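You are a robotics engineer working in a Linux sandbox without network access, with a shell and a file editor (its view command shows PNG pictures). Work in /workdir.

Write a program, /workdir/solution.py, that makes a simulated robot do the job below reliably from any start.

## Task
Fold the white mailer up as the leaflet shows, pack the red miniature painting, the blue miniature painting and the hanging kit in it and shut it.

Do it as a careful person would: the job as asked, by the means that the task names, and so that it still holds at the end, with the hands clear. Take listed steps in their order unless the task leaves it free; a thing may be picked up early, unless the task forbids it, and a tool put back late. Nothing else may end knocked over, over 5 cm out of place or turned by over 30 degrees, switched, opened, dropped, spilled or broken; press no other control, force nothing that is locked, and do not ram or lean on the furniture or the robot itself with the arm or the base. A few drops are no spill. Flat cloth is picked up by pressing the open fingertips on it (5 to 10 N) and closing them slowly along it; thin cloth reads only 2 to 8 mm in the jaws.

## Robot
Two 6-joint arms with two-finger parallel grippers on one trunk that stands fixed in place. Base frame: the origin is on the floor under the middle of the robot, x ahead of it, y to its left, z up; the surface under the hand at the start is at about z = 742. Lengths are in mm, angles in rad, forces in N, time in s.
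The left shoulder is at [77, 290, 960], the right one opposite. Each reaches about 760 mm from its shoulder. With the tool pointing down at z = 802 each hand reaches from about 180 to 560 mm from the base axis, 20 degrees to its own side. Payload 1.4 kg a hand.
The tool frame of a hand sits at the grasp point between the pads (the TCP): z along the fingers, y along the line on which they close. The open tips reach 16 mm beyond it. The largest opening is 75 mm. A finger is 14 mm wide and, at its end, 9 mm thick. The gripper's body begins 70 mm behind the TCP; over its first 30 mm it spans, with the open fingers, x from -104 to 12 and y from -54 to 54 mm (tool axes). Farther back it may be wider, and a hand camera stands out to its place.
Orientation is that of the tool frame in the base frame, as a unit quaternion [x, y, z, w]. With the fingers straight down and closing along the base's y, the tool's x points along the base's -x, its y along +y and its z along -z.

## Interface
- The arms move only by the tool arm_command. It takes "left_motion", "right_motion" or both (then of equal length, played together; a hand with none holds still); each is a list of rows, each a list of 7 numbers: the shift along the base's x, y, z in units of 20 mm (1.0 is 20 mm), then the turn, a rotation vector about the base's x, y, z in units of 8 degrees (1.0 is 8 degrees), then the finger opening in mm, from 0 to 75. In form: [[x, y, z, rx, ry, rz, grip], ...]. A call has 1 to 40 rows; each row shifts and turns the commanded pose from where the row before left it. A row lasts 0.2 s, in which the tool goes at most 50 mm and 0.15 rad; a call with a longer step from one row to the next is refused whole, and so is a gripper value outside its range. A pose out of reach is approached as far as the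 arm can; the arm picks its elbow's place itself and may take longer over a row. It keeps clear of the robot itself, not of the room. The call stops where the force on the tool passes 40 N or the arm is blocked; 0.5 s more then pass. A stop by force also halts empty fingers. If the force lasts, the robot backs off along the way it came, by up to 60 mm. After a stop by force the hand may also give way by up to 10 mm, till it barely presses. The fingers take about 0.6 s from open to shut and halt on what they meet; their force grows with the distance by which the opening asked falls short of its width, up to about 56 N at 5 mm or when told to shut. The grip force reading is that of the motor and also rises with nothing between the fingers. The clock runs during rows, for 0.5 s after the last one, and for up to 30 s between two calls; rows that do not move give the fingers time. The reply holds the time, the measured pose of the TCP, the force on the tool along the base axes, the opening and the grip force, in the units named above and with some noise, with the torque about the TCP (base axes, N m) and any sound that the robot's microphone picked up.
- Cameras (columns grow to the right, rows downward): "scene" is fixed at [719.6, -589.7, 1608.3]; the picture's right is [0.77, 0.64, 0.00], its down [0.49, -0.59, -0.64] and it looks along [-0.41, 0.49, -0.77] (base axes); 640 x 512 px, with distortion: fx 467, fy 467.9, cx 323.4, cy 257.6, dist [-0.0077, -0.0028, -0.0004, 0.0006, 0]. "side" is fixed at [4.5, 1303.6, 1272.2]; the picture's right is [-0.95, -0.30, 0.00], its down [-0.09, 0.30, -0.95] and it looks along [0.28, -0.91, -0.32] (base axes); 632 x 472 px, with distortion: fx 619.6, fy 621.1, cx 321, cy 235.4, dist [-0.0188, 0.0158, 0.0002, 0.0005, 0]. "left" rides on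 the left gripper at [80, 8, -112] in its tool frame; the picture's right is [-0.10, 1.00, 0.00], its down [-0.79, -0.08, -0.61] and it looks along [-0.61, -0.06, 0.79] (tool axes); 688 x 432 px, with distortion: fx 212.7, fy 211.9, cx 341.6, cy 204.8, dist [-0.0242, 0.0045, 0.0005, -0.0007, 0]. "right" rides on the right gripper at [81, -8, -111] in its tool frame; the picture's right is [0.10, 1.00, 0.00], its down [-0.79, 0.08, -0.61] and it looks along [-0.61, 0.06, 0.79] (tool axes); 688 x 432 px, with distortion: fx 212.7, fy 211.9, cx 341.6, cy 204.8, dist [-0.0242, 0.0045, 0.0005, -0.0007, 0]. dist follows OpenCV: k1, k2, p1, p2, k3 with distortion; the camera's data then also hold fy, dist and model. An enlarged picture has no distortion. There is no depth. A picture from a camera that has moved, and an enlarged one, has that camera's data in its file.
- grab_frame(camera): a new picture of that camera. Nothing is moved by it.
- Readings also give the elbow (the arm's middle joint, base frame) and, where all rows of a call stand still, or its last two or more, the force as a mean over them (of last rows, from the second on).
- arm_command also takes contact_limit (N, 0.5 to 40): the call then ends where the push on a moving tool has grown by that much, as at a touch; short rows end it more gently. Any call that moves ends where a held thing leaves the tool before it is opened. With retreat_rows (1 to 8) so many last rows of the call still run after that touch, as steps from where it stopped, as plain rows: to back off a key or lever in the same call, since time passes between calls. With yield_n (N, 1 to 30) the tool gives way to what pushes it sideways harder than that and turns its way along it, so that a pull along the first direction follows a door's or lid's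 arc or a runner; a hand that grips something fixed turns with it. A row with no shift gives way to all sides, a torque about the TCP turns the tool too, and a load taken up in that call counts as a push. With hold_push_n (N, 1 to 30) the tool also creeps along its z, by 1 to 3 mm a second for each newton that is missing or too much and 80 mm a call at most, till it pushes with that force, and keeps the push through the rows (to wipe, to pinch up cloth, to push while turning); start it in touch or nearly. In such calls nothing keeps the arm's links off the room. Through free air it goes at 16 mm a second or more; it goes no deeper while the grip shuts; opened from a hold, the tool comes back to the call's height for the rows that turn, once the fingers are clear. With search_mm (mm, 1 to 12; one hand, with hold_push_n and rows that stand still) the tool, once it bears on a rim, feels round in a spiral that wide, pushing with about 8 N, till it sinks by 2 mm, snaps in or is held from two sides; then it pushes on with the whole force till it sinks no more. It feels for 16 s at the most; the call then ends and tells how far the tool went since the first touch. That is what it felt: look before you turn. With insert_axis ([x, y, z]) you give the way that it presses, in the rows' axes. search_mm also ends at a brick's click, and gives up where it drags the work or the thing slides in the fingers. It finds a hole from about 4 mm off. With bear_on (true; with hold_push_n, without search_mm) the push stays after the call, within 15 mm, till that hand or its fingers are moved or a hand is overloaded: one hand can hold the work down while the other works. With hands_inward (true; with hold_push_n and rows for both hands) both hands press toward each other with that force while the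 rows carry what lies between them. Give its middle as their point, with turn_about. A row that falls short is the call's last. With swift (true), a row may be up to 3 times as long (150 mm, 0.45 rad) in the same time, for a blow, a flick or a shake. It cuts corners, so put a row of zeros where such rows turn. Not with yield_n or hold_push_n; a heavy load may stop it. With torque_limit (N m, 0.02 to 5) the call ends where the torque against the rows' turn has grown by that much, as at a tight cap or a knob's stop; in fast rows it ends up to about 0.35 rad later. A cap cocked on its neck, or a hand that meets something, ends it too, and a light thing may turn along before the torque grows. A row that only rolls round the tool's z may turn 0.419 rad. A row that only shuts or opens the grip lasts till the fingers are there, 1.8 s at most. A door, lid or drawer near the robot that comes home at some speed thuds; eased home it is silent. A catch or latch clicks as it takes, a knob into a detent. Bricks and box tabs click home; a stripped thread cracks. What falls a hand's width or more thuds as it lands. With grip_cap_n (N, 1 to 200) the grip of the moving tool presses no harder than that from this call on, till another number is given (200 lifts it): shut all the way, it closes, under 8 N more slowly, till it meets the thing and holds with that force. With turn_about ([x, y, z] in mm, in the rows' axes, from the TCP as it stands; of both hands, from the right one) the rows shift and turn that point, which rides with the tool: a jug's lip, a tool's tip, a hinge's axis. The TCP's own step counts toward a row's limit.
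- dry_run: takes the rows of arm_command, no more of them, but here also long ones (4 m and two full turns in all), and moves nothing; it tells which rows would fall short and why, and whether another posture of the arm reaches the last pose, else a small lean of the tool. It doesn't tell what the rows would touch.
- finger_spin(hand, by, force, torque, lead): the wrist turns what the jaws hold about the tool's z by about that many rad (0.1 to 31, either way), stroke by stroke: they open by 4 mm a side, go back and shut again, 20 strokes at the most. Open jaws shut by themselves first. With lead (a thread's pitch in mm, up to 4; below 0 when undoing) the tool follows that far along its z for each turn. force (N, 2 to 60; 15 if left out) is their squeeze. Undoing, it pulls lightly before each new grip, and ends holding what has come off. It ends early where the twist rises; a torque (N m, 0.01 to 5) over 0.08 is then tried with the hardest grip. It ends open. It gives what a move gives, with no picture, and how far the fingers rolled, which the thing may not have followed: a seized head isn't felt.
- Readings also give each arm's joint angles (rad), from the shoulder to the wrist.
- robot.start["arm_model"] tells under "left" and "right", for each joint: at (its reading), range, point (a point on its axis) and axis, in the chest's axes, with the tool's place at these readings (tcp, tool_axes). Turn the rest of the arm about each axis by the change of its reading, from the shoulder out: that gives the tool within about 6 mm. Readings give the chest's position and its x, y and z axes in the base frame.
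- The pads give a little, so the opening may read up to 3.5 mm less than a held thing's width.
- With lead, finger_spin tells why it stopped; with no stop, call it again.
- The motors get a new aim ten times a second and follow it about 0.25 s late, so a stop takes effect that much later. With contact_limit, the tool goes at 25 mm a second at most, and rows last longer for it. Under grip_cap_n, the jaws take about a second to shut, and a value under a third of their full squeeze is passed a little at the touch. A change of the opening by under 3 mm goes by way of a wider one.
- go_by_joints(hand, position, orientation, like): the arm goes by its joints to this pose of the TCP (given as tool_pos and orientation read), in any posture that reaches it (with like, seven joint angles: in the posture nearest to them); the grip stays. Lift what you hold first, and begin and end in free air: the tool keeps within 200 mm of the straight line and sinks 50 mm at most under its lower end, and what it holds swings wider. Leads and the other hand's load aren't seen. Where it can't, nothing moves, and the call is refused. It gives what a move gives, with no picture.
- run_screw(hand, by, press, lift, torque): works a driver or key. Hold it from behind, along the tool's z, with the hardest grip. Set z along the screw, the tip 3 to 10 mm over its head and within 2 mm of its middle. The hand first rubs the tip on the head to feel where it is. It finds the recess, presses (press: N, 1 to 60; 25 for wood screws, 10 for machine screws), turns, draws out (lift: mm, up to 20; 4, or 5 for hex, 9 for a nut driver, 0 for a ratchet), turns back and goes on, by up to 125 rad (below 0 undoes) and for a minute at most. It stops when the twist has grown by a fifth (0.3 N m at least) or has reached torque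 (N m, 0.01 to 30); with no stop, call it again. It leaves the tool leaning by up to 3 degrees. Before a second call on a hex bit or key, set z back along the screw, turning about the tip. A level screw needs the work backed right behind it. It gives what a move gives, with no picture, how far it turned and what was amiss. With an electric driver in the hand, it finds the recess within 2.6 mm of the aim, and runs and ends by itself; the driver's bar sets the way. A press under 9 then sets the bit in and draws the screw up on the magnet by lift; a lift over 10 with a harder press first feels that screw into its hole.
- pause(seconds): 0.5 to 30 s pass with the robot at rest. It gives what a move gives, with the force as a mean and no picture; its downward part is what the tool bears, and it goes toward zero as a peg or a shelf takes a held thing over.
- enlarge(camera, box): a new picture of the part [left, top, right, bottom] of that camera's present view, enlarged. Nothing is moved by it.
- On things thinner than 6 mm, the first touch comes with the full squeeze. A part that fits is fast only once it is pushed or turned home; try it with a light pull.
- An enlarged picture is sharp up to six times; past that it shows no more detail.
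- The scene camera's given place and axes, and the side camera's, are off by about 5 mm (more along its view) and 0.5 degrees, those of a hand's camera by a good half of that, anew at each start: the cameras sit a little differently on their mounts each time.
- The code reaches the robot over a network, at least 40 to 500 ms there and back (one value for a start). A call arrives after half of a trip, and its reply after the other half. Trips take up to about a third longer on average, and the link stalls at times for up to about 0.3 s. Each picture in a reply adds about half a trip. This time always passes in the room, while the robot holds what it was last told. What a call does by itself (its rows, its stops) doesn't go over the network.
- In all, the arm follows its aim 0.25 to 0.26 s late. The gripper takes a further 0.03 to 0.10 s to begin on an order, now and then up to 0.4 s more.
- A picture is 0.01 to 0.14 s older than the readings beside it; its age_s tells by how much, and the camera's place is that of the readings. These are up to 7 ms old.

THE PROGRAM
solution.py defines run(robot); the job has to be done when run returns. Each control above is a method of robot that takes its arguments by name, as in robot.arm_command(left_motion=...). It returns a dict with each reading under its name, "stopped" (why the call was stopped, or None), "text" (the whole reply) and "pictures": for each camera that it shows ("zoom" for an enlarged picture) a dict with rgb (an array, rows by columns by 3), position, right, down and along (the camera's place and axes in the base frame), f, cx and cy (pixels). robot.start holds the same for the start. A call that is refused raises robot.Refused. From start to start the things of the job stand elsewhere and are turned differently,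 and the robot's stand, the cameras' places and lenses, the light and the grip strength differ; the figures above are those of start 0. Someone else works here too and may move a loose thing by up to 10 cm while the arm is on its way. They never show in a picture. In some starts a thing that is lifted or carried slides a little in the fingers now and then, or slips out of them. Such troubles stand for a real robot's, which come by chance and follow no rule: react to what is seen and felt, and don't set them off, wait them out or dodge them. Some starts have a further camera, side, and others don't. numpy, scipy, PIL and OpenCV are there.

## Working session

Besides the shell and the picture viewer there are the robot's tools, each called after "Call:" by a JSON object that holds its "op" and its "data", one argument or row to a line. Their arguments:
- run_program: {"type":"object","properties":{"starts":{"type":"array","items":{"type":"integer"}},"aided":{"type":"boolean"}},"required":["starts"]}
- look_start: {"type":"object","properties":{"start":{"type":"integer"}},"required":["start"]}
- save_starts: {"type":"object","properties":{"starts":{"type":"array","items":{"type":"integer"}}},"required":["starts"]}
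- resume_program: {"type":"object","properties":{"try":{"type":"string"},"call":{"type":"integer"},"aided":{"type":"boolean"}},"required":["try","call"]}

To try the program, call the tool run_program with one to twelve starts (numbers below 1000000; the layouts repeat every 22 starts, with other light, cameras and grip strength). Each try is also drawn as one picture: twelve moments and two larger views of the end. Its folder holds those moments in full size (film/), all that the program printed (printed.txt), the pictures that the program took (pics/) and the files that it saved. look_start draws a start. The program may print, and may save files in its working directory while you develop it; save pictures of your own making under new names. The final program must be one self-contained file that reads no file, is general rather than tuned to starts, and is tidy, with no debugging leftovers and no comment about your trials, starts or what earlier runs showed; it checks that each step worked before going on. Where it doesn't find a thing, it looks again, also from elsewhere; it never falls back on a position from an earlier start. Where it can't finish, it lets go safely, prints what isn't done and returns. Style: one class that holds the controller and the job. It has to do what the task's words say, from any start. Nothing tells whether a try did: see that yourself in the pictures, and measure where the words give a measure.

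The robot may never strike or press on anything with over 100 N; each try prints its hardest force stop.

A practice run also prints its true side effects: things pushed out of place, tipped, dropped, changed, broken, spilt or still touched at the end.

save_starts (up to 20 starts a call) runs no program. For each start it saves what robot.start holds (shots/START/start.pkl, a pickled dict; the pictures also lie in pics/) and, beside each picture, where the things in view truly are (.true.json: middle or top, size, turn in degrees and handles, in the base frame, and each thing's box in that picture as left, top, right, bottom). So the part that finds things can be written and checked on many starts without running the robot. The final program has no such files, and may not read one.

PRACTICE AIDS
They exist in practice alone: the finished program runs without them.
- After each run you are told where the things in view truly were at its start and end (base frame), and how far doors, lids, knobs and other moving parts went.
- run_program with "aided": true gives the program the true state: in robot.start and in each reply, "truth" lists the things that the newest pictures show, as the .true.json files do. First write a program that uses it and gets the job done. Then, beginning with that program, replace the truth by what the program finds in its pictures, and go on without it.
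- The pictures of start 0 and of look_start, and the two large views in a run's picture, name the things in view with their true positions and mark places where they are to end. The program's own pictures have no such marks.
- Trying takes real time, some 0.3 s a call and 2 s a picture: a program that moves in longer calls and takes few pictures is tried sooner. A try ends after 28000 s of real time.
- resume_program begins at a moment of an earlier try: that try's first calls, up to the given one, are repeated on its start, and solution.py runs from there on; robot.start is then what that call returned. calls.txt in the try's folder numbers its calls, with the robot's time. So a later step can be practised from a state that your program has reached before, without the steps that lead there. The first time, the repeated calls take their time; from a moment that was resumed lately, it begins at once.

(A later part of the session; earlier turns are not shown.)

```bash
cd /workdir; cat dev/h.py; cat solution.py; cat w; cat v; cat dev/dry.py; cat dev/mk.py
```

```text
import sys,os,glob,pickle,subprocess
sys.path.insert(0,'/workdir/dev')
from sol import *
np.set_printoptions(precision=1,suppress=True,linewidth=170)
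NAMES={'front wall':'front','back wall':'back','lid flap':'flap','tuck flap':'flap','lid':'lid'}
def pname(n):
    n=n.replace('white mailer','').strip()
    return NAMES.get(n,n.replace('outer wall','outer').replace('inner wall','inner').replace('wall top','top').replace('lid wing','wing'))
def sh(n): return {'front':'F','back':'B','lid':'L','flap':'T'}.get(n,''.join(w[0] for w in n.split()))
def room(t): return inv(ROOM)@pose(spin('z',t['yaw']),[*t['centre'][:2],742])
class Dev(Packer):
    KEEP=('robot','out','pics','marks')
    def __init__(s,robot,resume=None):
        s.out=open('log.txt','w',buffering=1);sys.stdout=s.out;s.pics=[];s.marks={}
        if resume:
            run,name=resume;f=glob.glob(f'/workdir/runs/{run:03d}_*/marks.pkl' if isinstance(run,int) else f'/workdir/runs/{run}*/marks.pkl')[0]
            s.marks=pickle.load(open(f,'rb'));s.__dict__.update(pickle.loads(s.marks[name]));s.robot=robot
            if not isinstance(s.adrift,set): s.adrift=set(HANDS)
            old=dict(s.reading);s.reading.update({k:v for k,v in robot.start.items() if k!='pictures'})
            print('resumed',name,s.n,[norm(np.subtract(old[h+'_tool_pos'],s.reading[h+'_tool_pos'])).round(1) for h in HANDS])
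            s.marks={k:v for k,v in s.marks.items() if pickle.loads(v)['n']<=s.n}
        else:
            super().__init__(robot);s.cams=list(robot.start['pictures']);s.n=0;s.tb=None;s.tang={}
    def mark(s,name):
        s.marks[name]=pickle.dumps({k:v for k,v in s.__dict__.items() if k not in s.KEEP});print(f'== {name} call {s.n} t={s.reading["time"]}')
        pickle.dump(s.marks,open('marks.pkl','wb'))
    def call(s,control,**a):
        r=super().call(control,**a);s.n+=1;s.last=r if control!='grab_frame' else None
        extra=[l for l in r.get('text','').split('\n') if any(w in l for w in('sound','short by','hear','click','thud'))]
        if r.get('stopped') or extra: print('   !!',s.n,r.get('stopped'),extra)
        if r.get('truth'):
            t=r['truth'];s.seen={pname(x['name']):x['now'] for x in t if 'now' in x};s.tang.update(s.seen)
            for x in t:
                if x['name']=='white mailer': s.tb=room(x);s.tilt=x['tilt']
            s.things={x['name']:x for x in t}
        return r
    def picture(s,camera,tag=''):
        v=super().picture(camera)
        s.pics.append(dict({k:x for k,x in v.items() if k!='colour'},tag=tag or getattr(s,'tag',''),tb=s.tb,tang=dict(s.tang),seen=getattr(s,'seen',{}),things=getattr(s,'things',{}),box=s.box,bend=dict(s.bend),hands={h:(s.where(h),s.reading[h+'_width']) for h in HANDS}))
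        return v
    def note(s,*w):
        if len(w)==1 and isinstance(w[0],str):
            if getattr(s,'REP',1): s.rep(w[0])
            return s.see(w[0],**getattr(s,'K',dict(X=(0,0,60),size=560)))
        if len(w)==2 and isinstance(w[1],str) and w[1] in HANDS: return s.rep(w[0],[w[1]])
        print('  ',*[round(x,2) if isinstance(x,float) else x for x in w])
    def zoom(s,cam='scene',X=(40,0,50),size=400,tag=''):
        if not hasattr(s,'fixed'): s.fixed={}
        if cam not in s.fixed: s.fixed[cam]={k:x for k,x in Packer.picture(s,cam).items() if k not in('colour',)}
        p=s.fixed[cam];X=carry(s.box,X);u=s.project(p,X);w=size*p['f']/norm(X-p['pose'][:3,3])/2
        H,W=p['rgb'].shape[:2];h=w*H/W;u=np.clip(u,[w,h],[W-w,H-h])
        r=s.call('enlarge',camera=cam,box=[int(b) for b in(u[0]-w,u[1]-h,u[0]+w,u[1]+h)])
        s.pics.append(dict(rgb=list(r['pictures'].values())[0]['rgb'],tag=tag,camera=cam+'z'));s.tr(tag)
    def tr(s,tag=''):
        if s.tb is None: return
        print(f'    #{len(s.pics)-1} {tag}',*[f'{sh(k)}={v:.0f}'+('' if k in s.seen else '?') for k,v in s.tang.items() if abs(v)>=1],'| dM',unflat(inv(s.box)@getattr(s,'gauge',np.eye(4))@s.tb),f'tilt{s.tilt}' if s.tilt else '')
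    def see(s,tag='',cam='side',**k):
        if cam=='side' and 'side' not in getattr(s,'cams',['side']): cam='scene'
        if cam in('side','scene'): s.zoom(cam,tag=tag,**k)
        else: s.picture(cam,tag);s.tr(tag)
    def rep(s,tag='',hands=HANDS):
        o=[]
        for h in hands:
            P=inv(s.box)@s.where(h);R=(ROOM@s.box)[:3,:3].T
            o.append(f"{h[0]}:{carry(P,(0,0,16))} l{np.degrees(np.arctan2(-SIGN[h]*P[0,2],-P[2,2])):.0f} p{np.degrees(np.arcsin(P[1,2])):.0f} F{R@np.array(s.reading[h+'_ft_force'])} w{s.reading[h+'_width']}")
        print(f"[{s.reading['time']:.0f}] {tag}",*o)
    def sync(s,cam='scene'):
        if not hasattr(s,'gauge'): s.gauge=s.box@inv(s.tb);return
        s.box=s.gauge@s.tb;s.box=flat(*unflat(s.box))
    def look(s,*a,**k):
        s.see('look',size=560);s.sync();s.bend.update({k:v for k,v in s.tang.items() if k in s.bend})
    def save(s):
        pickle.dump(dict(pics=s.pics),open('data.pkl','wb'));s.out.flush()
def main(robot,job,resume=None,cls=Dev):
    d=cls(robot,resume)
    try: job(d)
    except Exception:
        import traceback;traceback.print_exc(file=d.out)
    finally: d.save()
import sys; sys.path.insert(0,'/workdir/dev')
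from h import *
def run(robot): main(robot,job,('047_start16','std'))
def job(d):
    d.K=dict(X=(60,0,60),size=380);d.cams=['scene']
    d.look();d.fold_end('right');d.look();d.mark('right end')
    d.K=dict(X=(-60,0,60),size=380)
    d.fold_end('left');d.look();d.mark('left end')
#!/bin/bash
# compact log: w hand [pics cols width]
h=$1; shift
N=300 ./v "${1:-all}" ${2:-6} ${3:-280} | sed -E 's/ [a-zA-Z]+=-?[0-9]+\?//g' | if [ $h = r ]; then sed -E 's/l:\[.*w[0-9.]+ r:/r:/'; elif [ $h = l ]; then sed -E 's/ r:\[.*//'; elif [ $h = b ]; then cat; else grep -v '^\['; fi | tr -s ' ' | cut -c1-190
#!/bin/bash
# usage: [R=run] [K=lastK] v [pics] [cols] [w]
if [ -n "$K" ]; then for r in $(ls -d /workdir/runs/* | tail -$K); do echo $r; tail -${N:-30} $r/log.txt; done; exit; fi
if [ -n "$R" ]; then r=$(ls -d /workdir/runs/${R}* | head -1); else r=$(ls -d /workdir/runs/* | tail -1); fi; n=$(basename $r | cut -d_ -f1); echo $r
[ -z "$Q" ] && cat $r/log.txt | tail -${N:-80}
rm -f /tmp/v.png; python3 /workdir/dev/view.py $(basename $r) "${1:-all}" ${2:-4} ${3:-420}
"""offline check of solution.py's job"""
import sys; sys.path.insert(0,'/workdir/dev'); sys.path.insert(0,'/workdir')
import h,os
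from h import *
from pl import pdist
os.makedirs('/tmp/dry',exist_ok=True);os.chdir('/tmp/dry')
class R:
    start={}
def dry(cls):
  class Dry(cls):
    def __init__(s,robot,resume=None):
        out=sys.stdout;super().__init__(robot,resume);sys.stdout=s.out=out;s.T=0
    def play(s,stops,step=30,turn=.13,**o):
        rows={k:[r for r,_ in s.rows(k,p,step,turn)] for k,p in stops.items()};worst={}
        n=max(map(len,rows.values()));s.T+=n*.2+.9
        for i in range(n):
            for k,p in rows.items():
                if i<len(p):
                    r=p[i];tw,sf=np.radians(r[3:6])*8@ROOM[:3,:3],20*np.array(r[:3])@ROOM[:3,:3]
                    s.command[k]=pose(rot(tw)@s.command[k][:3,:3],s.command[k][:3,3]+sf);s.grip[k]=r[6]
            if i%2 and i<n-1: continue
            H={k:s.hull(k,s.command[k],s.grip[k]) for k in HANDS};c={}
            for k in rows:
                if H[k] is None: c[k+' ik']=-99
                else:
                    c[k+' slab']=s.trunk_gap(H[k])-18
                    c[k+' leaflet']=min((np.hypot(np.maximum(0,p[:,0]+130),np.maximum(0,585+np.maximum(p[:,2],0)*.2-p[:,1]))-r).min() for p,r in H[k].values())-10
            if all(H.values()): c['arms']=s.gap(*H.values())-45
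            for k,v in c.items():
                if v<worst.get(k,(0,))[0]: worst[k]=(round(v),f'{i+1}/{n}')
        if worst:
            import traceback;print('  DRY',[f'{f.name}:{f.lineno}' for f in traceback.extract_stack() if f.name not in('<module>','main','play','move','run')][-3:],worst)
        for k in rows:
            P=ROOM@s.command[k];s.reading[k+'_tool_pos']=P[:3,3];s.reading[k+'_orientation']=Rotation.from_matrix(P[:3,:3]).as_quat()
            q=np.zeros(7);q[JOINTS]=s.inverse(k,s.command[k])[0];s.reading[k+'_joint angles']=q;s.reading[k+'_width']=max(2.6,s.grip[k])
        return True
    def call(s,*a,**k): return {'text':'','stopped':None}
    def see(s,*a,**k): pass
    rep=tr=sync=mark=save=picture=look=note=see
  return Dry
import solution
def main(robot,job,resume=None,cls=Dev):
    d=dry(cls)(robot,resume);d.DRY=True
    job(d);print('dry ok, seconds',round(d.T))
if __name__=='__main__':
    solution.main=main;solution.run(R())
import glob
src=''.join(open(f).read() for f in sorted(glob.glob('/workdir/src/*.py')))
open('/workdir/dev/sol.py','w').write(src)
```

```bash
cd /workdir; cat src/c_eye.py src/d_cal.py src/e_goods.py; ls runs | tail -20; ls start0/pics
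```

```text
    # ------------------------------------------------------------ pictures

    def picture(self, camera):
        view = dict(self.call('grab_frame', camera=camera)['pictures'][camera], camera=camera)
        turn = Rotation.from_matrix(np.array([view['right'], view['down'], view['along']]).T).as_matrix()
        view['pose'] = inv(ROOM) @ pose(turn, view['position'])
        if camera in HANDS:
            view['joints'], view['mount'] = self.read_joints(camera), inv(self.read_pose(camera)) @ view['pose']
            view['pose'] = self.camera_pose(view, self.errors[camera])
        view['colour'] = view['rgb'].astype(np.float32)
        return view

    def camera_pose(self, view, errors):
        mount = view['mount'] @ pose(rot(np.radians(errors[18:21])), errors[21:24])
        return self.true_pose(view['camera'], view['joints'], errors) @ mount

    @staticmethod
    def project(view, points, camera=None):
        """Pixels of points; those behind the lens or far out of its field land far off the picture."""
        camera = view['pose'] if camera is None else camera
        local = (np.asarray(points, float) - camera[:3, 3]) @ camera[:3, :3]
        depth = np.maximum(local[..., 2], 1e-3)
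        x, y = np.clip(local[..., 0] / depth, -50, 50), np.clip(local[..., 1] / depth, -50, 50)
        k1, k2, p1, p2, k3 = view.get('dist', (0, 0, 0, 0, 0))
        r2 = np.minimum(x * x + y * y, 5)
        gain = 1 + r2 * (k1 + r2 * (k2 + r2 * k3))
        x, y = x * gain + 2 * p1 * x * y + p2 * (r2 + 2 * x * x), y * gain + p1 * (r2 + 2 * y * y) + 2 * p2 * x * y
        return np.stack([view['f'] * x + view['cx'], view.get('fy', view['f']) * y + view['cy']], -1)

    @staticmethod
    def sample(view, pixels):
        """Colours at pixels; black off the picture."""
        where = [pixels[..., 1], pixels[..., 0]]
        return np.stack([map_coordinates(view['colour'][..., band], where, order=1) for band in range(3)], -1)

    @staticmethod
    def warmth(colour):
        return (colour[..., 0] - colour[..., 2]) / (colour.sum(-1) + 10)

    def is_wood(self, colour):
        return (self.warmth(colour) > 0.095) & (colour[..., 0] > 45)

    def is_card(self, colour):
        return (np.abs(self.warmth(colour)) < 0.085) & (colour[..., 2] > 85)

    # ------------------------------------------------------------ the mailer's shape

    @staticmethod
    def panel_poses(bend):
        """For each panel, the motion that takes it from the flat blank's middle plane to its place."""
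        poses = {}
        for name, (parent, point, axis, _) in PANELS.items():
            turn, point = rot(np.radians(bend[name]) * np.r_[axis, 0.]), np.r_[point, 0.]
            above = poses[parent] if parent else pose(np.eye(3), (0, 0, CARD / 2))
            poses[name] = above @ pose(turn, point - turn @ point)
        return poses

    @staticmethod
    def rim(name, spacing):
        """Points along a panel's outline, and the outline's direction at each."""
        outline = np.array(PANELS[name][3], float)
        points, directions = [], []
        for start, end in zip(outline, np.roll(outline, -1, 0)):
            length = norm(end - start)
            count = max(1, int(length / spacing)) if length > 5 else 0
            points += [np.r_[start + (end - start) * (index + .5) / count, 0] for index in range(count)]
            directions += [np.r_[end - start, 0] / length] * count
        return np.array(points), np.array(directions)

    def silhouette(self, view, box, bend, camera=None):
        """Where the mailer's outline shows in a view: panel, point on it, pixel and outward direction."""
        poses = {name: box @ motion for name, motion in self.panel_poses(bend).items()}
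        eye = (view['pose'] if camera is None else camera)[:3, 3]
        size = np.array(view['rgb'].shape[1::-1])
        cover, found = np.zeros(size[::-1], np.uint8), []
        for name, motion in poses.items():
            points, directions = self.rim(name, 4)
            pixels = self.project(view, carry(motion, points), camera)
            along = self.project(view, carry(motion, points + directions), camera) - pixels
            outward = np.c_[-along[:, 1], along[:, 0]] / (norm(along, axis=1)[:, None] + 1e-9)
            outward *= np.sign(carry(inv(motion), eye)[2])
            rise = self.project(view, carry(motion, points + (0, 0, 1)), camera) - pixels
            points[:, 2] = np.sign((rise * outward).sum(1)) * CARD / 2
            pixels = self.project(view, carry(motion, points), camera)
            cv2.fillPoly(cover, [np.round(pixels).astype(np.int32)], 1)
            found.append((np.full(len(points), name, object), points, pixels, outward))
        names, points, pixels, outward = map(np.concatenate, zip(*found))
        keep = ((pixels > 6) & (pixels < size - 7)).all(1)
        for distance in (3, 5):
            beyond = np.clip(np.round(pixels + distance * outward).astype(int), 0, size - 1)
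            keep &= cover[beyond[:, 1], beyond[:, 0]] == 0
        return names[keep], points[keep], pixels[keep], outward[keep]

    def edges(self, view, pixels, outward, reach):
        """Seeks the step from card to table along each direction; tells where it was found and how far off."""
        offsets = np.arange(-reach - 4, reach + 4.01, 0.5)
        colour = self.sample(view, pixels[:, None] + offsets[None, :, None] * outward[:, None])
        step = colour[:, 6:-10, 2] - colour[:, 10:-6, 2]
        fitting = (self.warmth(colour[:, 2:-14]) < 0.08) & self.is_wood(colour[:, 16:])
        score = np.where(fitting, step / (1 + (offsets[8:-8] / reach) ** 2), 0)
        rows, best = np.arange(len(pixels)), score.argmax(1)
        found = (score[rows, best] > 14) & (best > 0) & (best < score.shape[1] - 1)
        best = np.clip(best, 1, score.shape[1] - 2)
        before, peak, after = (step[rows, best + index] for index in (-1, 0, 1))
        fine = np.clip((before - after) / (2 * (before - 2 * peak + after) - 1e-6), -1, 1)
        return found, offsets[8:-8][best] + fine / 2

    def search_blank(self, views):
        """The flat blank's rough pose, and how well it matches (0 to 1)."""
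        cell = 5
        xs, ys = np.arange(-700, 701, cell), np.arange(50, 901, cell)
        grid = np.stack(np.meshgrid(xs, ys, [CARD]), -1)[:, :, 0]
        colours = [self.sample(view, self.project(view, grid)) for view in views]
        votes = sum(self.is_card(colour).astype(float) - self.is_wood(colour) for colour in colours)
        votes = np.clip(votes, -1, 1)
        matches = []
        for heading in range(-180, 180, 4):
            shape = np.zeros((141, 141), np.uint8)
            for *_, outline in PANELS.values():
                corners = np.array(outline) @ spin('z', heading)[:2, :2].T / cell + 70
                cv2.fillPoly(shape, [np.round(corners).astype(np.int32)], 1)
            border = cv2.dilate(shape, np.ones((13, 13))) - shape
            score = fftconvolve(votes, (shape / shape.sum() - border / border.sum())[::-1, ::-1], 'same') / 2
            row, column = np.unravel_index(score.argmax(), score.shape)
            matches.append((score[row, column], xs[column], ys[row], heading))
        score, *place = max(matches)
        return flat(*place), score

    def fit_camera(self, view):
        """The camera's pose in the frame of the flat blank, with a weight matrix; None if the fit is poor."""
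        camera = inv(self.box) @ view['pose']
        for reach in (28, 16, 8, 4, 3):
            names, points, pixels, outward = self.silhouette(view, np.eye(4), self.bend, camera)
            found, offsets = self.edges(view, pixels, outward, reach)
            found &= ~np.isin(names, LID_PANELS)
            if found.sum() < 60:
                return None
            points, outward = points[found] + (0, 0, CARD / 2), outward[found]
            seen = pixels[found] + offsets[found, None] * outward

            def misses(change):
                moved = camera @ pose(rot(change[:3] / 200), change[3:])
                return ((self.project(view, points, moved) - seen) * outward).sum(1)

            change, left, weight = refine(misses, np.zeros(6), 5, reach / 6)
            camera = camera @ pose(rot(change[:3] / 200), change[3:])
        if np.median(np.abs(left)) > 0.4:
            return None
        spread = inv(weight) + np.diag([.3, .3, .3, .4, .4, .4]) ** 2
        return camera, inv(np.linalg.cholesky(spread))

    def fit_errors(self, sightings):
        """Fits the errors of both arms and the blank's pose to the camera poses that the blank revealed."""
        expected = np.repeat([1.5, .6, .7, 4, .3, 2.5], [6, 6, 3, 3, 3, 3])

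        def misses(guess):
            errors, box = dict(zip(HANDS, guess[3:].reshape(2, 24))), flat(*guess[:3])
            parts = [errors[hand] / expected for hand in HANDS]
            for view, camera, weight in sightings:
                gap = inv(box @ camera) @ self.camera_pose(view, errors[view['camera']])
                parts.append(weight @ np.r_[200 * unrot(gap), gap[:3, 3]])
            return np.concatenate(parts)

        guess = refine(misses, np.r_[unflat(self.box), self.errors['left'], self.errors['right']], 1, 1e3)[0]
        guess, left, _ = refine(misses, guess, 3, 3)
        self.box, self.errors = flat(*guess[:3]), dict(zip(HANDS, guess[3:].reshape(2, 24)))
        return norm(left[48:].reshape(-1, 6), axis=1)


    # ------------------------------------------------------------ finding the goods

    def spot(self, view, name, base=0.0):
        """One of the goods as a view shows it, lying at a height: its pose and the fit's miss; None if unseen."""
        hue, saturation, value = np.moveaxis(cv2.cvtColor(view['rgb'], cv2.COLOR_RGB2HSV_FULL).astype(float), -1, 0)
        size, (middle, spread, vivid) = GOODS[name]
        mask = (np.abs(wrap(hue * 360 / 256 - middle)) < spread) & (saturation > vivid) & (value > 35)
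        mask = cv2.morphologyEx(mask.astype(np.uint8), cv2.MORPH_CLOSE, np.ones((3, 3)))
        mask = cv2.morphologyEx(mask, cv2.MORPH_OPEN, np.ones((3, 3)))
        corners = np.array(list(itertools.product((-.5, .5), (-.5, .5), (0, 1)))) * size + (0, 0, base)
        directions, fits = polar(1, np.arange(0, 360, 10)), []
        for patch in sorted(cv2.findContours(mask, cv2.RETR_EXTERNAL, cv2.CHAIN_APPROX_SIMPLE)[0], key=cv2.contourArea)[-4:]:
            pixels = patch[:, 0].astype(float)
            ray = np.r_[((pixels.min(0) + pixels.max(0)) / 2 - (view['cx'], view['cy'])) / view['f'], 1]
            depth = (base + 8 - view['pose'][2, 3]) / (view['pose'][2, :3] @ ray)
            x, y, _ = carry(view['pose'], ray * depth)
            if depth < 0 or abs(x) > 640 or not 150 < y < 720 or cv2.contourArea(patch) * (depth / view['f']) ** 2 < 700:
                continue
            extent = (pixels @ directions).max(0) + 0.5

            def misses(guess):
                return (self.project(view, carry(flat(*guess), corners)) @ directions).max(0) - extent

            for heading in (0, 45, 90, 135):
                place, left, _ = refine(misses, (x, y, heading), 8, 1.5)
                fits.append((np.abs(left).mean() * depth / view['f'], *place))
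        if not fits or min(fits)[0] > 12:
            return None
        return flat(*min(fits)[1:]), min(fits)[0]
    # ------------------------------------------------------------ getting ready

    def rest_pose(self, hand):
        return self.aim(hand, (290, 330, 205), 0, 0, 20)

    def calibrate(self):
        """Finds the flat blank, then learns the errors of arms and cameras by viewing it from many sides."""
        for hand in HANDS:
            self.anchor(hand)
        self.move({hand: (self.rest_pose(hand), 75) for hand in HANDS})
        views = [self.picture(camera) for camera in (*HANDS, 'scene')]
        self.box, match = self.search_blank(views)
        if match < 0.4:
            raise RuntimeError('the flat mailer is not to be seen')
        stands = [((170, 400, 150), 0, 0, 90), ((100, 410, 110), 35, 10, 90), ((130, 460, 120), 10, 30, 45),
                  ((240, 380, 110), -25, 15, 20), ((130, 340, 100), 10, 0, -30), ((90, 330, 90), 45, 0, 0),
                  ((150, 280, 120), 5, -28, 85), ((130, 330, 150), 0, -12, 30)]
        sightings, views = [], views[:2]
        for count, stand in enumerate([None] + stands):
            if stand:
                self.move({hand: self.aim(hand, *stand) for hand in HANDS})
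                for hand in HANDS:
                    wanted = self.motor_joints(hand, self.aim(hand, *stand))[0]
                    self.droop[hand] += np.clip(wanted - self.read_joints(hand), -.015, .015) / count
                views = [self.picture(hand) for hand in HANDS]
            fits = [(view, self.fit_camera(view)) for view in views]
            sightings += [(view, *fit) for view, fit in fits if fit]
            if sightings:
                left = self.fit_errors(sightings)
        self.note('calibrated', len(sightings), left, *map(np.degrees,self.droop.values()), unflat(self.box))

    def note(self, *words):
        pass


    # ------------------------------------------------------------ handling the goods

    def over(self, hand, place, height):
        """The hand upright over one of the goods, with its jaws across the short side."""
        x, y, heading = unflat(place)
        roll = wrap(SIGN[hand] * heading + 90 - 45, 180) + 45
        return max((self.aim(hand, (SIGN[hand] * x, y, height), 0, pitch, roll + turn)
                    for pitch in (0, -10, 10) for turn in (0, -180, 180)),
                   key=lambda goal: min(self.margin(hand, goal, 75), self.margin(hand, up(70) @ goal, 75), 20))

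    def seek(self, names):
        """Finds goods on the table, from more and more viewpoints."""
        missing = list(names)
        for stand in (None, ((400, 380, 230), -10, 0, 0), ((200, 380, 230), 10, 15, 45), ((420, 330, 200), 0, -15, 90)):
            if stand:
                self.travel({hand: (self.aim(hand, *stand), 75) for hand in HANDS})
            views = [self.picture(camera) for camera in (*HANDS, 'scene')]
            for name in missing[:]:
                fits = [fit for fit in (self.spot(view, name) for view in views) if fit and fit[1] < 6]
                if fits:
                    self.goods[name] = min(fits, key=lambda fit: fit[1])[0]
                    missing.remove(name)
            if not missing:
                return
        raise RuntimeError(f'the {missing[0]} is not to be seen')

    def pick(self, name):
        """Picks up one of the goods and tells which hand has it."""
        for _ in range(6):
            place = self.goods[name]
            hand = 'left' if place[0, 3] < 0 else 'right'
            self.travel({hand: (self.over(hand, place, 95), 75)})
            fit = self.spot(self.picture(hand), name)
            if not fit or fit[1] > 4:
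                self.travel({hand: self.rest_pose(hand)})
                self.seek([name])
                continue
            self.goods[name] = fit[0]
            self.note('spotted', name, unflat(fit[0]), fit[1])
            if norm((fit[0] - place)[:3, 3]) > 25:
                continue
            goal = self.over(hand, fit[0], 3)
            self.move({hand: up(30) @ goal}, settle=1)
            self.move({hand: goal}, step=12)
            self.jaws(hand, 0, 25)
            self.move({hand: up(20) @ goal}, step=12)
            if self.holds(hand, name):
                return hand
            self.move({hand: [goal, (goal, 75), (goal, 75), (goal, 75), up(95) @ goal]}, step=15)
        raise RuntimeError(f'the {name} could not be picked up')

    def holds(self, hand, name):
        return abs(self.reading[f'{hand}_width'] + 1.5 - GOODS[name][0][1]) < 5

    def clear_table(self):
        """Puts aside those goods that lie where the mailer is going to be turned and folded."""
        spots = {'left': [(x, y) for x in (-400, -510) for y in (350, 470)], 'right': [(535, 350), (535, 470)]}
        for _ in range(7):
            self.seek(GOODS)
            near = [name for name, place in self.goods.items() if -340 < place[0, 3] < 500]
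            if not near:
                return
            hand = self.pick(near[0])
            others = np.array([place[:2, 3] for name, place in self.goods.items() if name != near[0]])
            spot = max(spots[hand], key=lambda spot: min(norm(others - spot, axis=1).min(), 110))
            goal = self.over(hand, flat(*spot, 90 + SIGN[hand] * 20), 4)
            self.move({hand: up(30) @ self.where(hand)})
            self.travel({hand: up(50) @ goal})
            self.move({hand: goal}, step=15)
            self.jaws(hand, 75)
            self.move({hand: up(100) @ goal})
            self.travel({hand: self.rest_pose(hand)})
        raise RuntimeError('the table could not be cleared for folding')
051_start16
052_start16
053_start16
054_start16
055_start16
056_start16
057_start16
058_start16
059_start16
060_start16
061_start16
062_start16
063_start16
064_start16
065_start16
066_start16
067_start16
068_start16
069_start16
070_start16
000_left.json
000_left.png
000_right.json
000_right.png
000_scene.json
000_scene.png
000_side.json
000_side.png
```

```bash
cd /workdir; R=070 ./w b all 6 280; cat shots/16/*.true.json 2>/dev/null | head -c 100; ls shots/16 shots/16/*
```

```text
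/workdir/runs/070_start16
resumed std 182 [np.float64(0.2), np.float64(0.5)]
 #0 look rfe=-6 rbe=-14 lfe=-6 | dM [ 5. -0.9 -0. ] 
 #1 grabbed rfe=-6 lfe=-6 F=90 B=80 lbe=-14 | dM [-0. 1. -0.] 
 #2 back ear over rfe=-6 rbe=166 lfe=-6 F=90 B=69 | dM [-0. 1. -0.] 
 #3 back ear set rfe=-6 rbe=96 lfe=-6 F=90 B=69 lbe=-14 | dM [-0. 1. -0.] 
 #4 front ear over rfe=172 rbe=96 lfe=-6 F=90 B=69 lbe=-14 | dM [-1. 1. -0.] 
 #5 front ear set rfe=96 lfe=-6 F=90 B=70 lbe=-14 | dM [-0. 0. -0.] 
 #6 nudged rfe=96 lfe=-6 F=90 B=89 rw=2 L=2 lbe=-14 | dM [-0. 0. -0.] 
== right ears call 215 t=459.2
 #7 down ro=12 rt=6 rfe=95 ri=6 lfe=-6 F=90 B=86 lt=1 lbe=-14 | dM [-1. 2. -0.] 
 #8 up ro=88 rt=5 rfe=95 ri=4 rbe=96 lfe=-6 F=90 B=86 rw=2 lbe=-14 | dM [-1. 2. -0.] 
 #9 side 15 ro=90 rt=15 rfe=95 ri=12 rbe=96 lfe=-6 F=90 B=86 rw=2 lbe=-14 | dM [-1. 2. -0.] 
 #10 side 32 ro=90 rt=38 rfe=95 ri=13 rbe=96 lfe=-6 F=91 B=86 rw=2 lbe=-14 | dM [-1. 2. -0.] tilt1
 #11 side 55 ro=90 rt=56 rfe=95 ri=12 rbe=96 lfe=-6 F=91 B=86 rw=2 L=1 | dM [-1. 2. -0.] 
 #12 side 80 ro=90 rt=78 rfe=95 ri=10 rbe=96 lfe=-6 F=91 B=86 rw=2 L=1 | dM [-1. 2. -0.] 
 #13 side 110 ro=90 rt=98 rfe=95 ri=40 rbe=94 lfe=-6 F=90 B=87 rw=2 lbe=-14 | dM [-1. 2. -0.] 
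 #14 side 135 ro=90 rt=98 rfe=93 ri=62 rbe=92 lfe=-6 F=90 B=87 rw=2 lbe=-14 | dM [-1. 2. -0.] 
 #15 side 157 ro=89 rt=98 rfe=90 ri=65 rbe=90 lfe=-6 F=90 B=86 rw=2 lbe=-14 | dM [-0. 1. -0.] 
== right rolled call 236 t=485.3
 #16 squeezed ro=90 rt=91 rfe=90 ri=73 rbe=90 lfe=-6 F=90 B=86 rw=1 lbe=-14 | dM [ 1. 2. -0.] 
 eased 18.2 40.8
 #17 stroked ro=90 rt=92 rfe=90 ri=73 rbe=90 lfe=-6 F=90 B=86 rw=1 lbe=-14 | dM [ 1. 2. -0.] 
 #18 opened ro=89 rt=91 rfe=90 ri=66 rbe=90 lfe=-6 F=90 B=86 rw=1 lbe=-14 | dM [ 1. 2. -0.] 
 felt 23.5
 #19 locked ro=51 rt=57 rfe=89 ri=42 rbe=89 lfe=-6 F=90 B=86 rw=1 L=1 | dM [ 1. 2. -0.] 
 #20 seated ro=43 rt=59 rfe=90 ri=43 rbe=92 lfe=-6 F=90 B=87 rw=1 L=1 | dM [ 1. 2. -0.] 
 #21 look ro=44 rt=57 rfe=90 ri=42 rbe=92 lfe=-6 lt=1 rw=1 | dM [ 1. 1. -0.] 
== right end call 255 t=524.5
 #22 grabbed ro=33 rt=59 rfe=90 ri=43 rbe=92 lfe=-6 F=90 B=86 rw=1 L=1 | dM [ 1. 0. -1.] 
 #23 back ear over ro=33 rt=58 rfe=90 ri=43 rbe=92 lfe=-6 F=90 B=71 lbe=168 | dM [ 1. 0. -0.] 
 #24 back ear set ro=33 rt=58 rfe=90 ri=43 rbe=92 lfe=-6 F=90 lt=1 lbe=98 | dM [ 1. 0. -1.] 
 #25 front ear over ro=33 rt=58 rfe=90 ri=43 rbe=92 lfe=172 F=90 B=71 lt=1 lbe=98 | dM [ 2. 1. -1.] 
 #26 front ear set ro=33 rt=58 rfe=90 ri=43 rbe=92 lfe=94 F=90 B=71 lt=1 | dM [ 1. 0. -0.] 
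== left ears call 278 t=572.4
 #27 down ro=34 rt=57 rfe=90 ri=42 rbe=92 lfe=94 F=90 B=71 lt=6 lo=11 li=6 | dM [ 3. 0.1 -1. ] 
 #28 up ro=34 rt=57 rfe=90 ri=42 rbe=92 lfe=94 F=90 lt=6 lo=88 li=5 lbe=98 | dM [ 3. 0.1 -1. ] 
 #29 side 15 ro=34 rfe=90 ri=42 rbe=92 lfe=94 F=90 lt=14 lo=90 li=11 lbe=98 | dM [ 3. 0.1 -1. ] 
 #30 side 32 ro=34 rt=57 rfe=90 ri=42 rbe=92 lfe=94 F=90 lt=37 lo=90 li=13 lbe=98 | dM [ 3. 0.1 -1. ] 
 #31 side 55 ro=34 rt=57 rfe=90 ri=42 rbe=92 lfe=94 F=90 lt=55 lo=90 li=12 lbe=98 | dM [ 3. 0.1 -1. ] 
 #32 side 80 ro=34 rt=57 rfe=90 ri=42 rbe=92 lfe=94 F=90 lt=64 lo=90 li=21 lbe=99 | dM [ 3. 0.1 -1. ] 
 #33 side 110 ro=34 rt=57 rfe=90 ri=42 rbe=92 lfe=94 F=90 lt=51 lo=89 li=83 lbe=91 | dM [ 3. 0.1 -1. ] 
 #34 side 135 ro=34 rt=57 rfe=90 ri=42 rbe=92 lfe=94 F=90 lt=46 lo=89 li=97 lbe=89 | dM [ 3. 0.1 -1. ] 
 #35 side 157 ro=34 rt=57 rfe=90 ri=42 rbe=92 lfe=94 F=90 lt=43 lo=89 li=102 lbe=89 | dM [ 1. 0. -1.] 
== left rolled call 299 t=599.5
 #36 squeezed ro=34 rt=57 rfe=90 ri=42 rbe=92 lfe=93 F=89 lt=40 lo=90 li=116 lbe=89 | dM [-0. 1. -1.] 
 eased 23.3 26.5
 #37 stroked ro=34 rt=57 rfe=90 ri=42 rbe=92 lfe=93 F=89 lt=38 lo=90 li=113 lbe=89 | dM [ 1. 1. -1.] 
 #38 opened ro=34 rfe=90 ri=42 rbe=92 lfe=93 F=89 B=73 lt=38 lo=89 li=108 lbe=89 | dM [ 1. 1. -1.] 
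 felt 37.3
 #39 locked ro=34 rt=56 rfe=90 ri=42 rbe=92 lfe=93 F=89 lt=33 lo=51 li=68 lbe=88 | dM [-0. 1. -1.] 
 #40 seated ro=34 rt=56 rfe=90 ri=42 rbe=92 lfe=93 F=89 lt=33 lo=41 li=68 lbe=94 | dM [-0. 1. -0.] 
 #41 look ro=40 rt=56 rfe=90 ri=41 rbe=92 lfe=93 lt=32 rw=1 lo=40 li=68 | dM [3.8 9.1 4. ] 
== left end call 318 t=639.1
shots/16/start.pkl

shots/16:
pics
start.pkl

shots/16/pics:
000_left.json
000_left.png
000_left.true.json
000_right.json
000_right.png
000_right.true.json
000_scene.json
000_scene.png
000_scene.true.json
000_side.json
000_side.png
000_side.true.json
```

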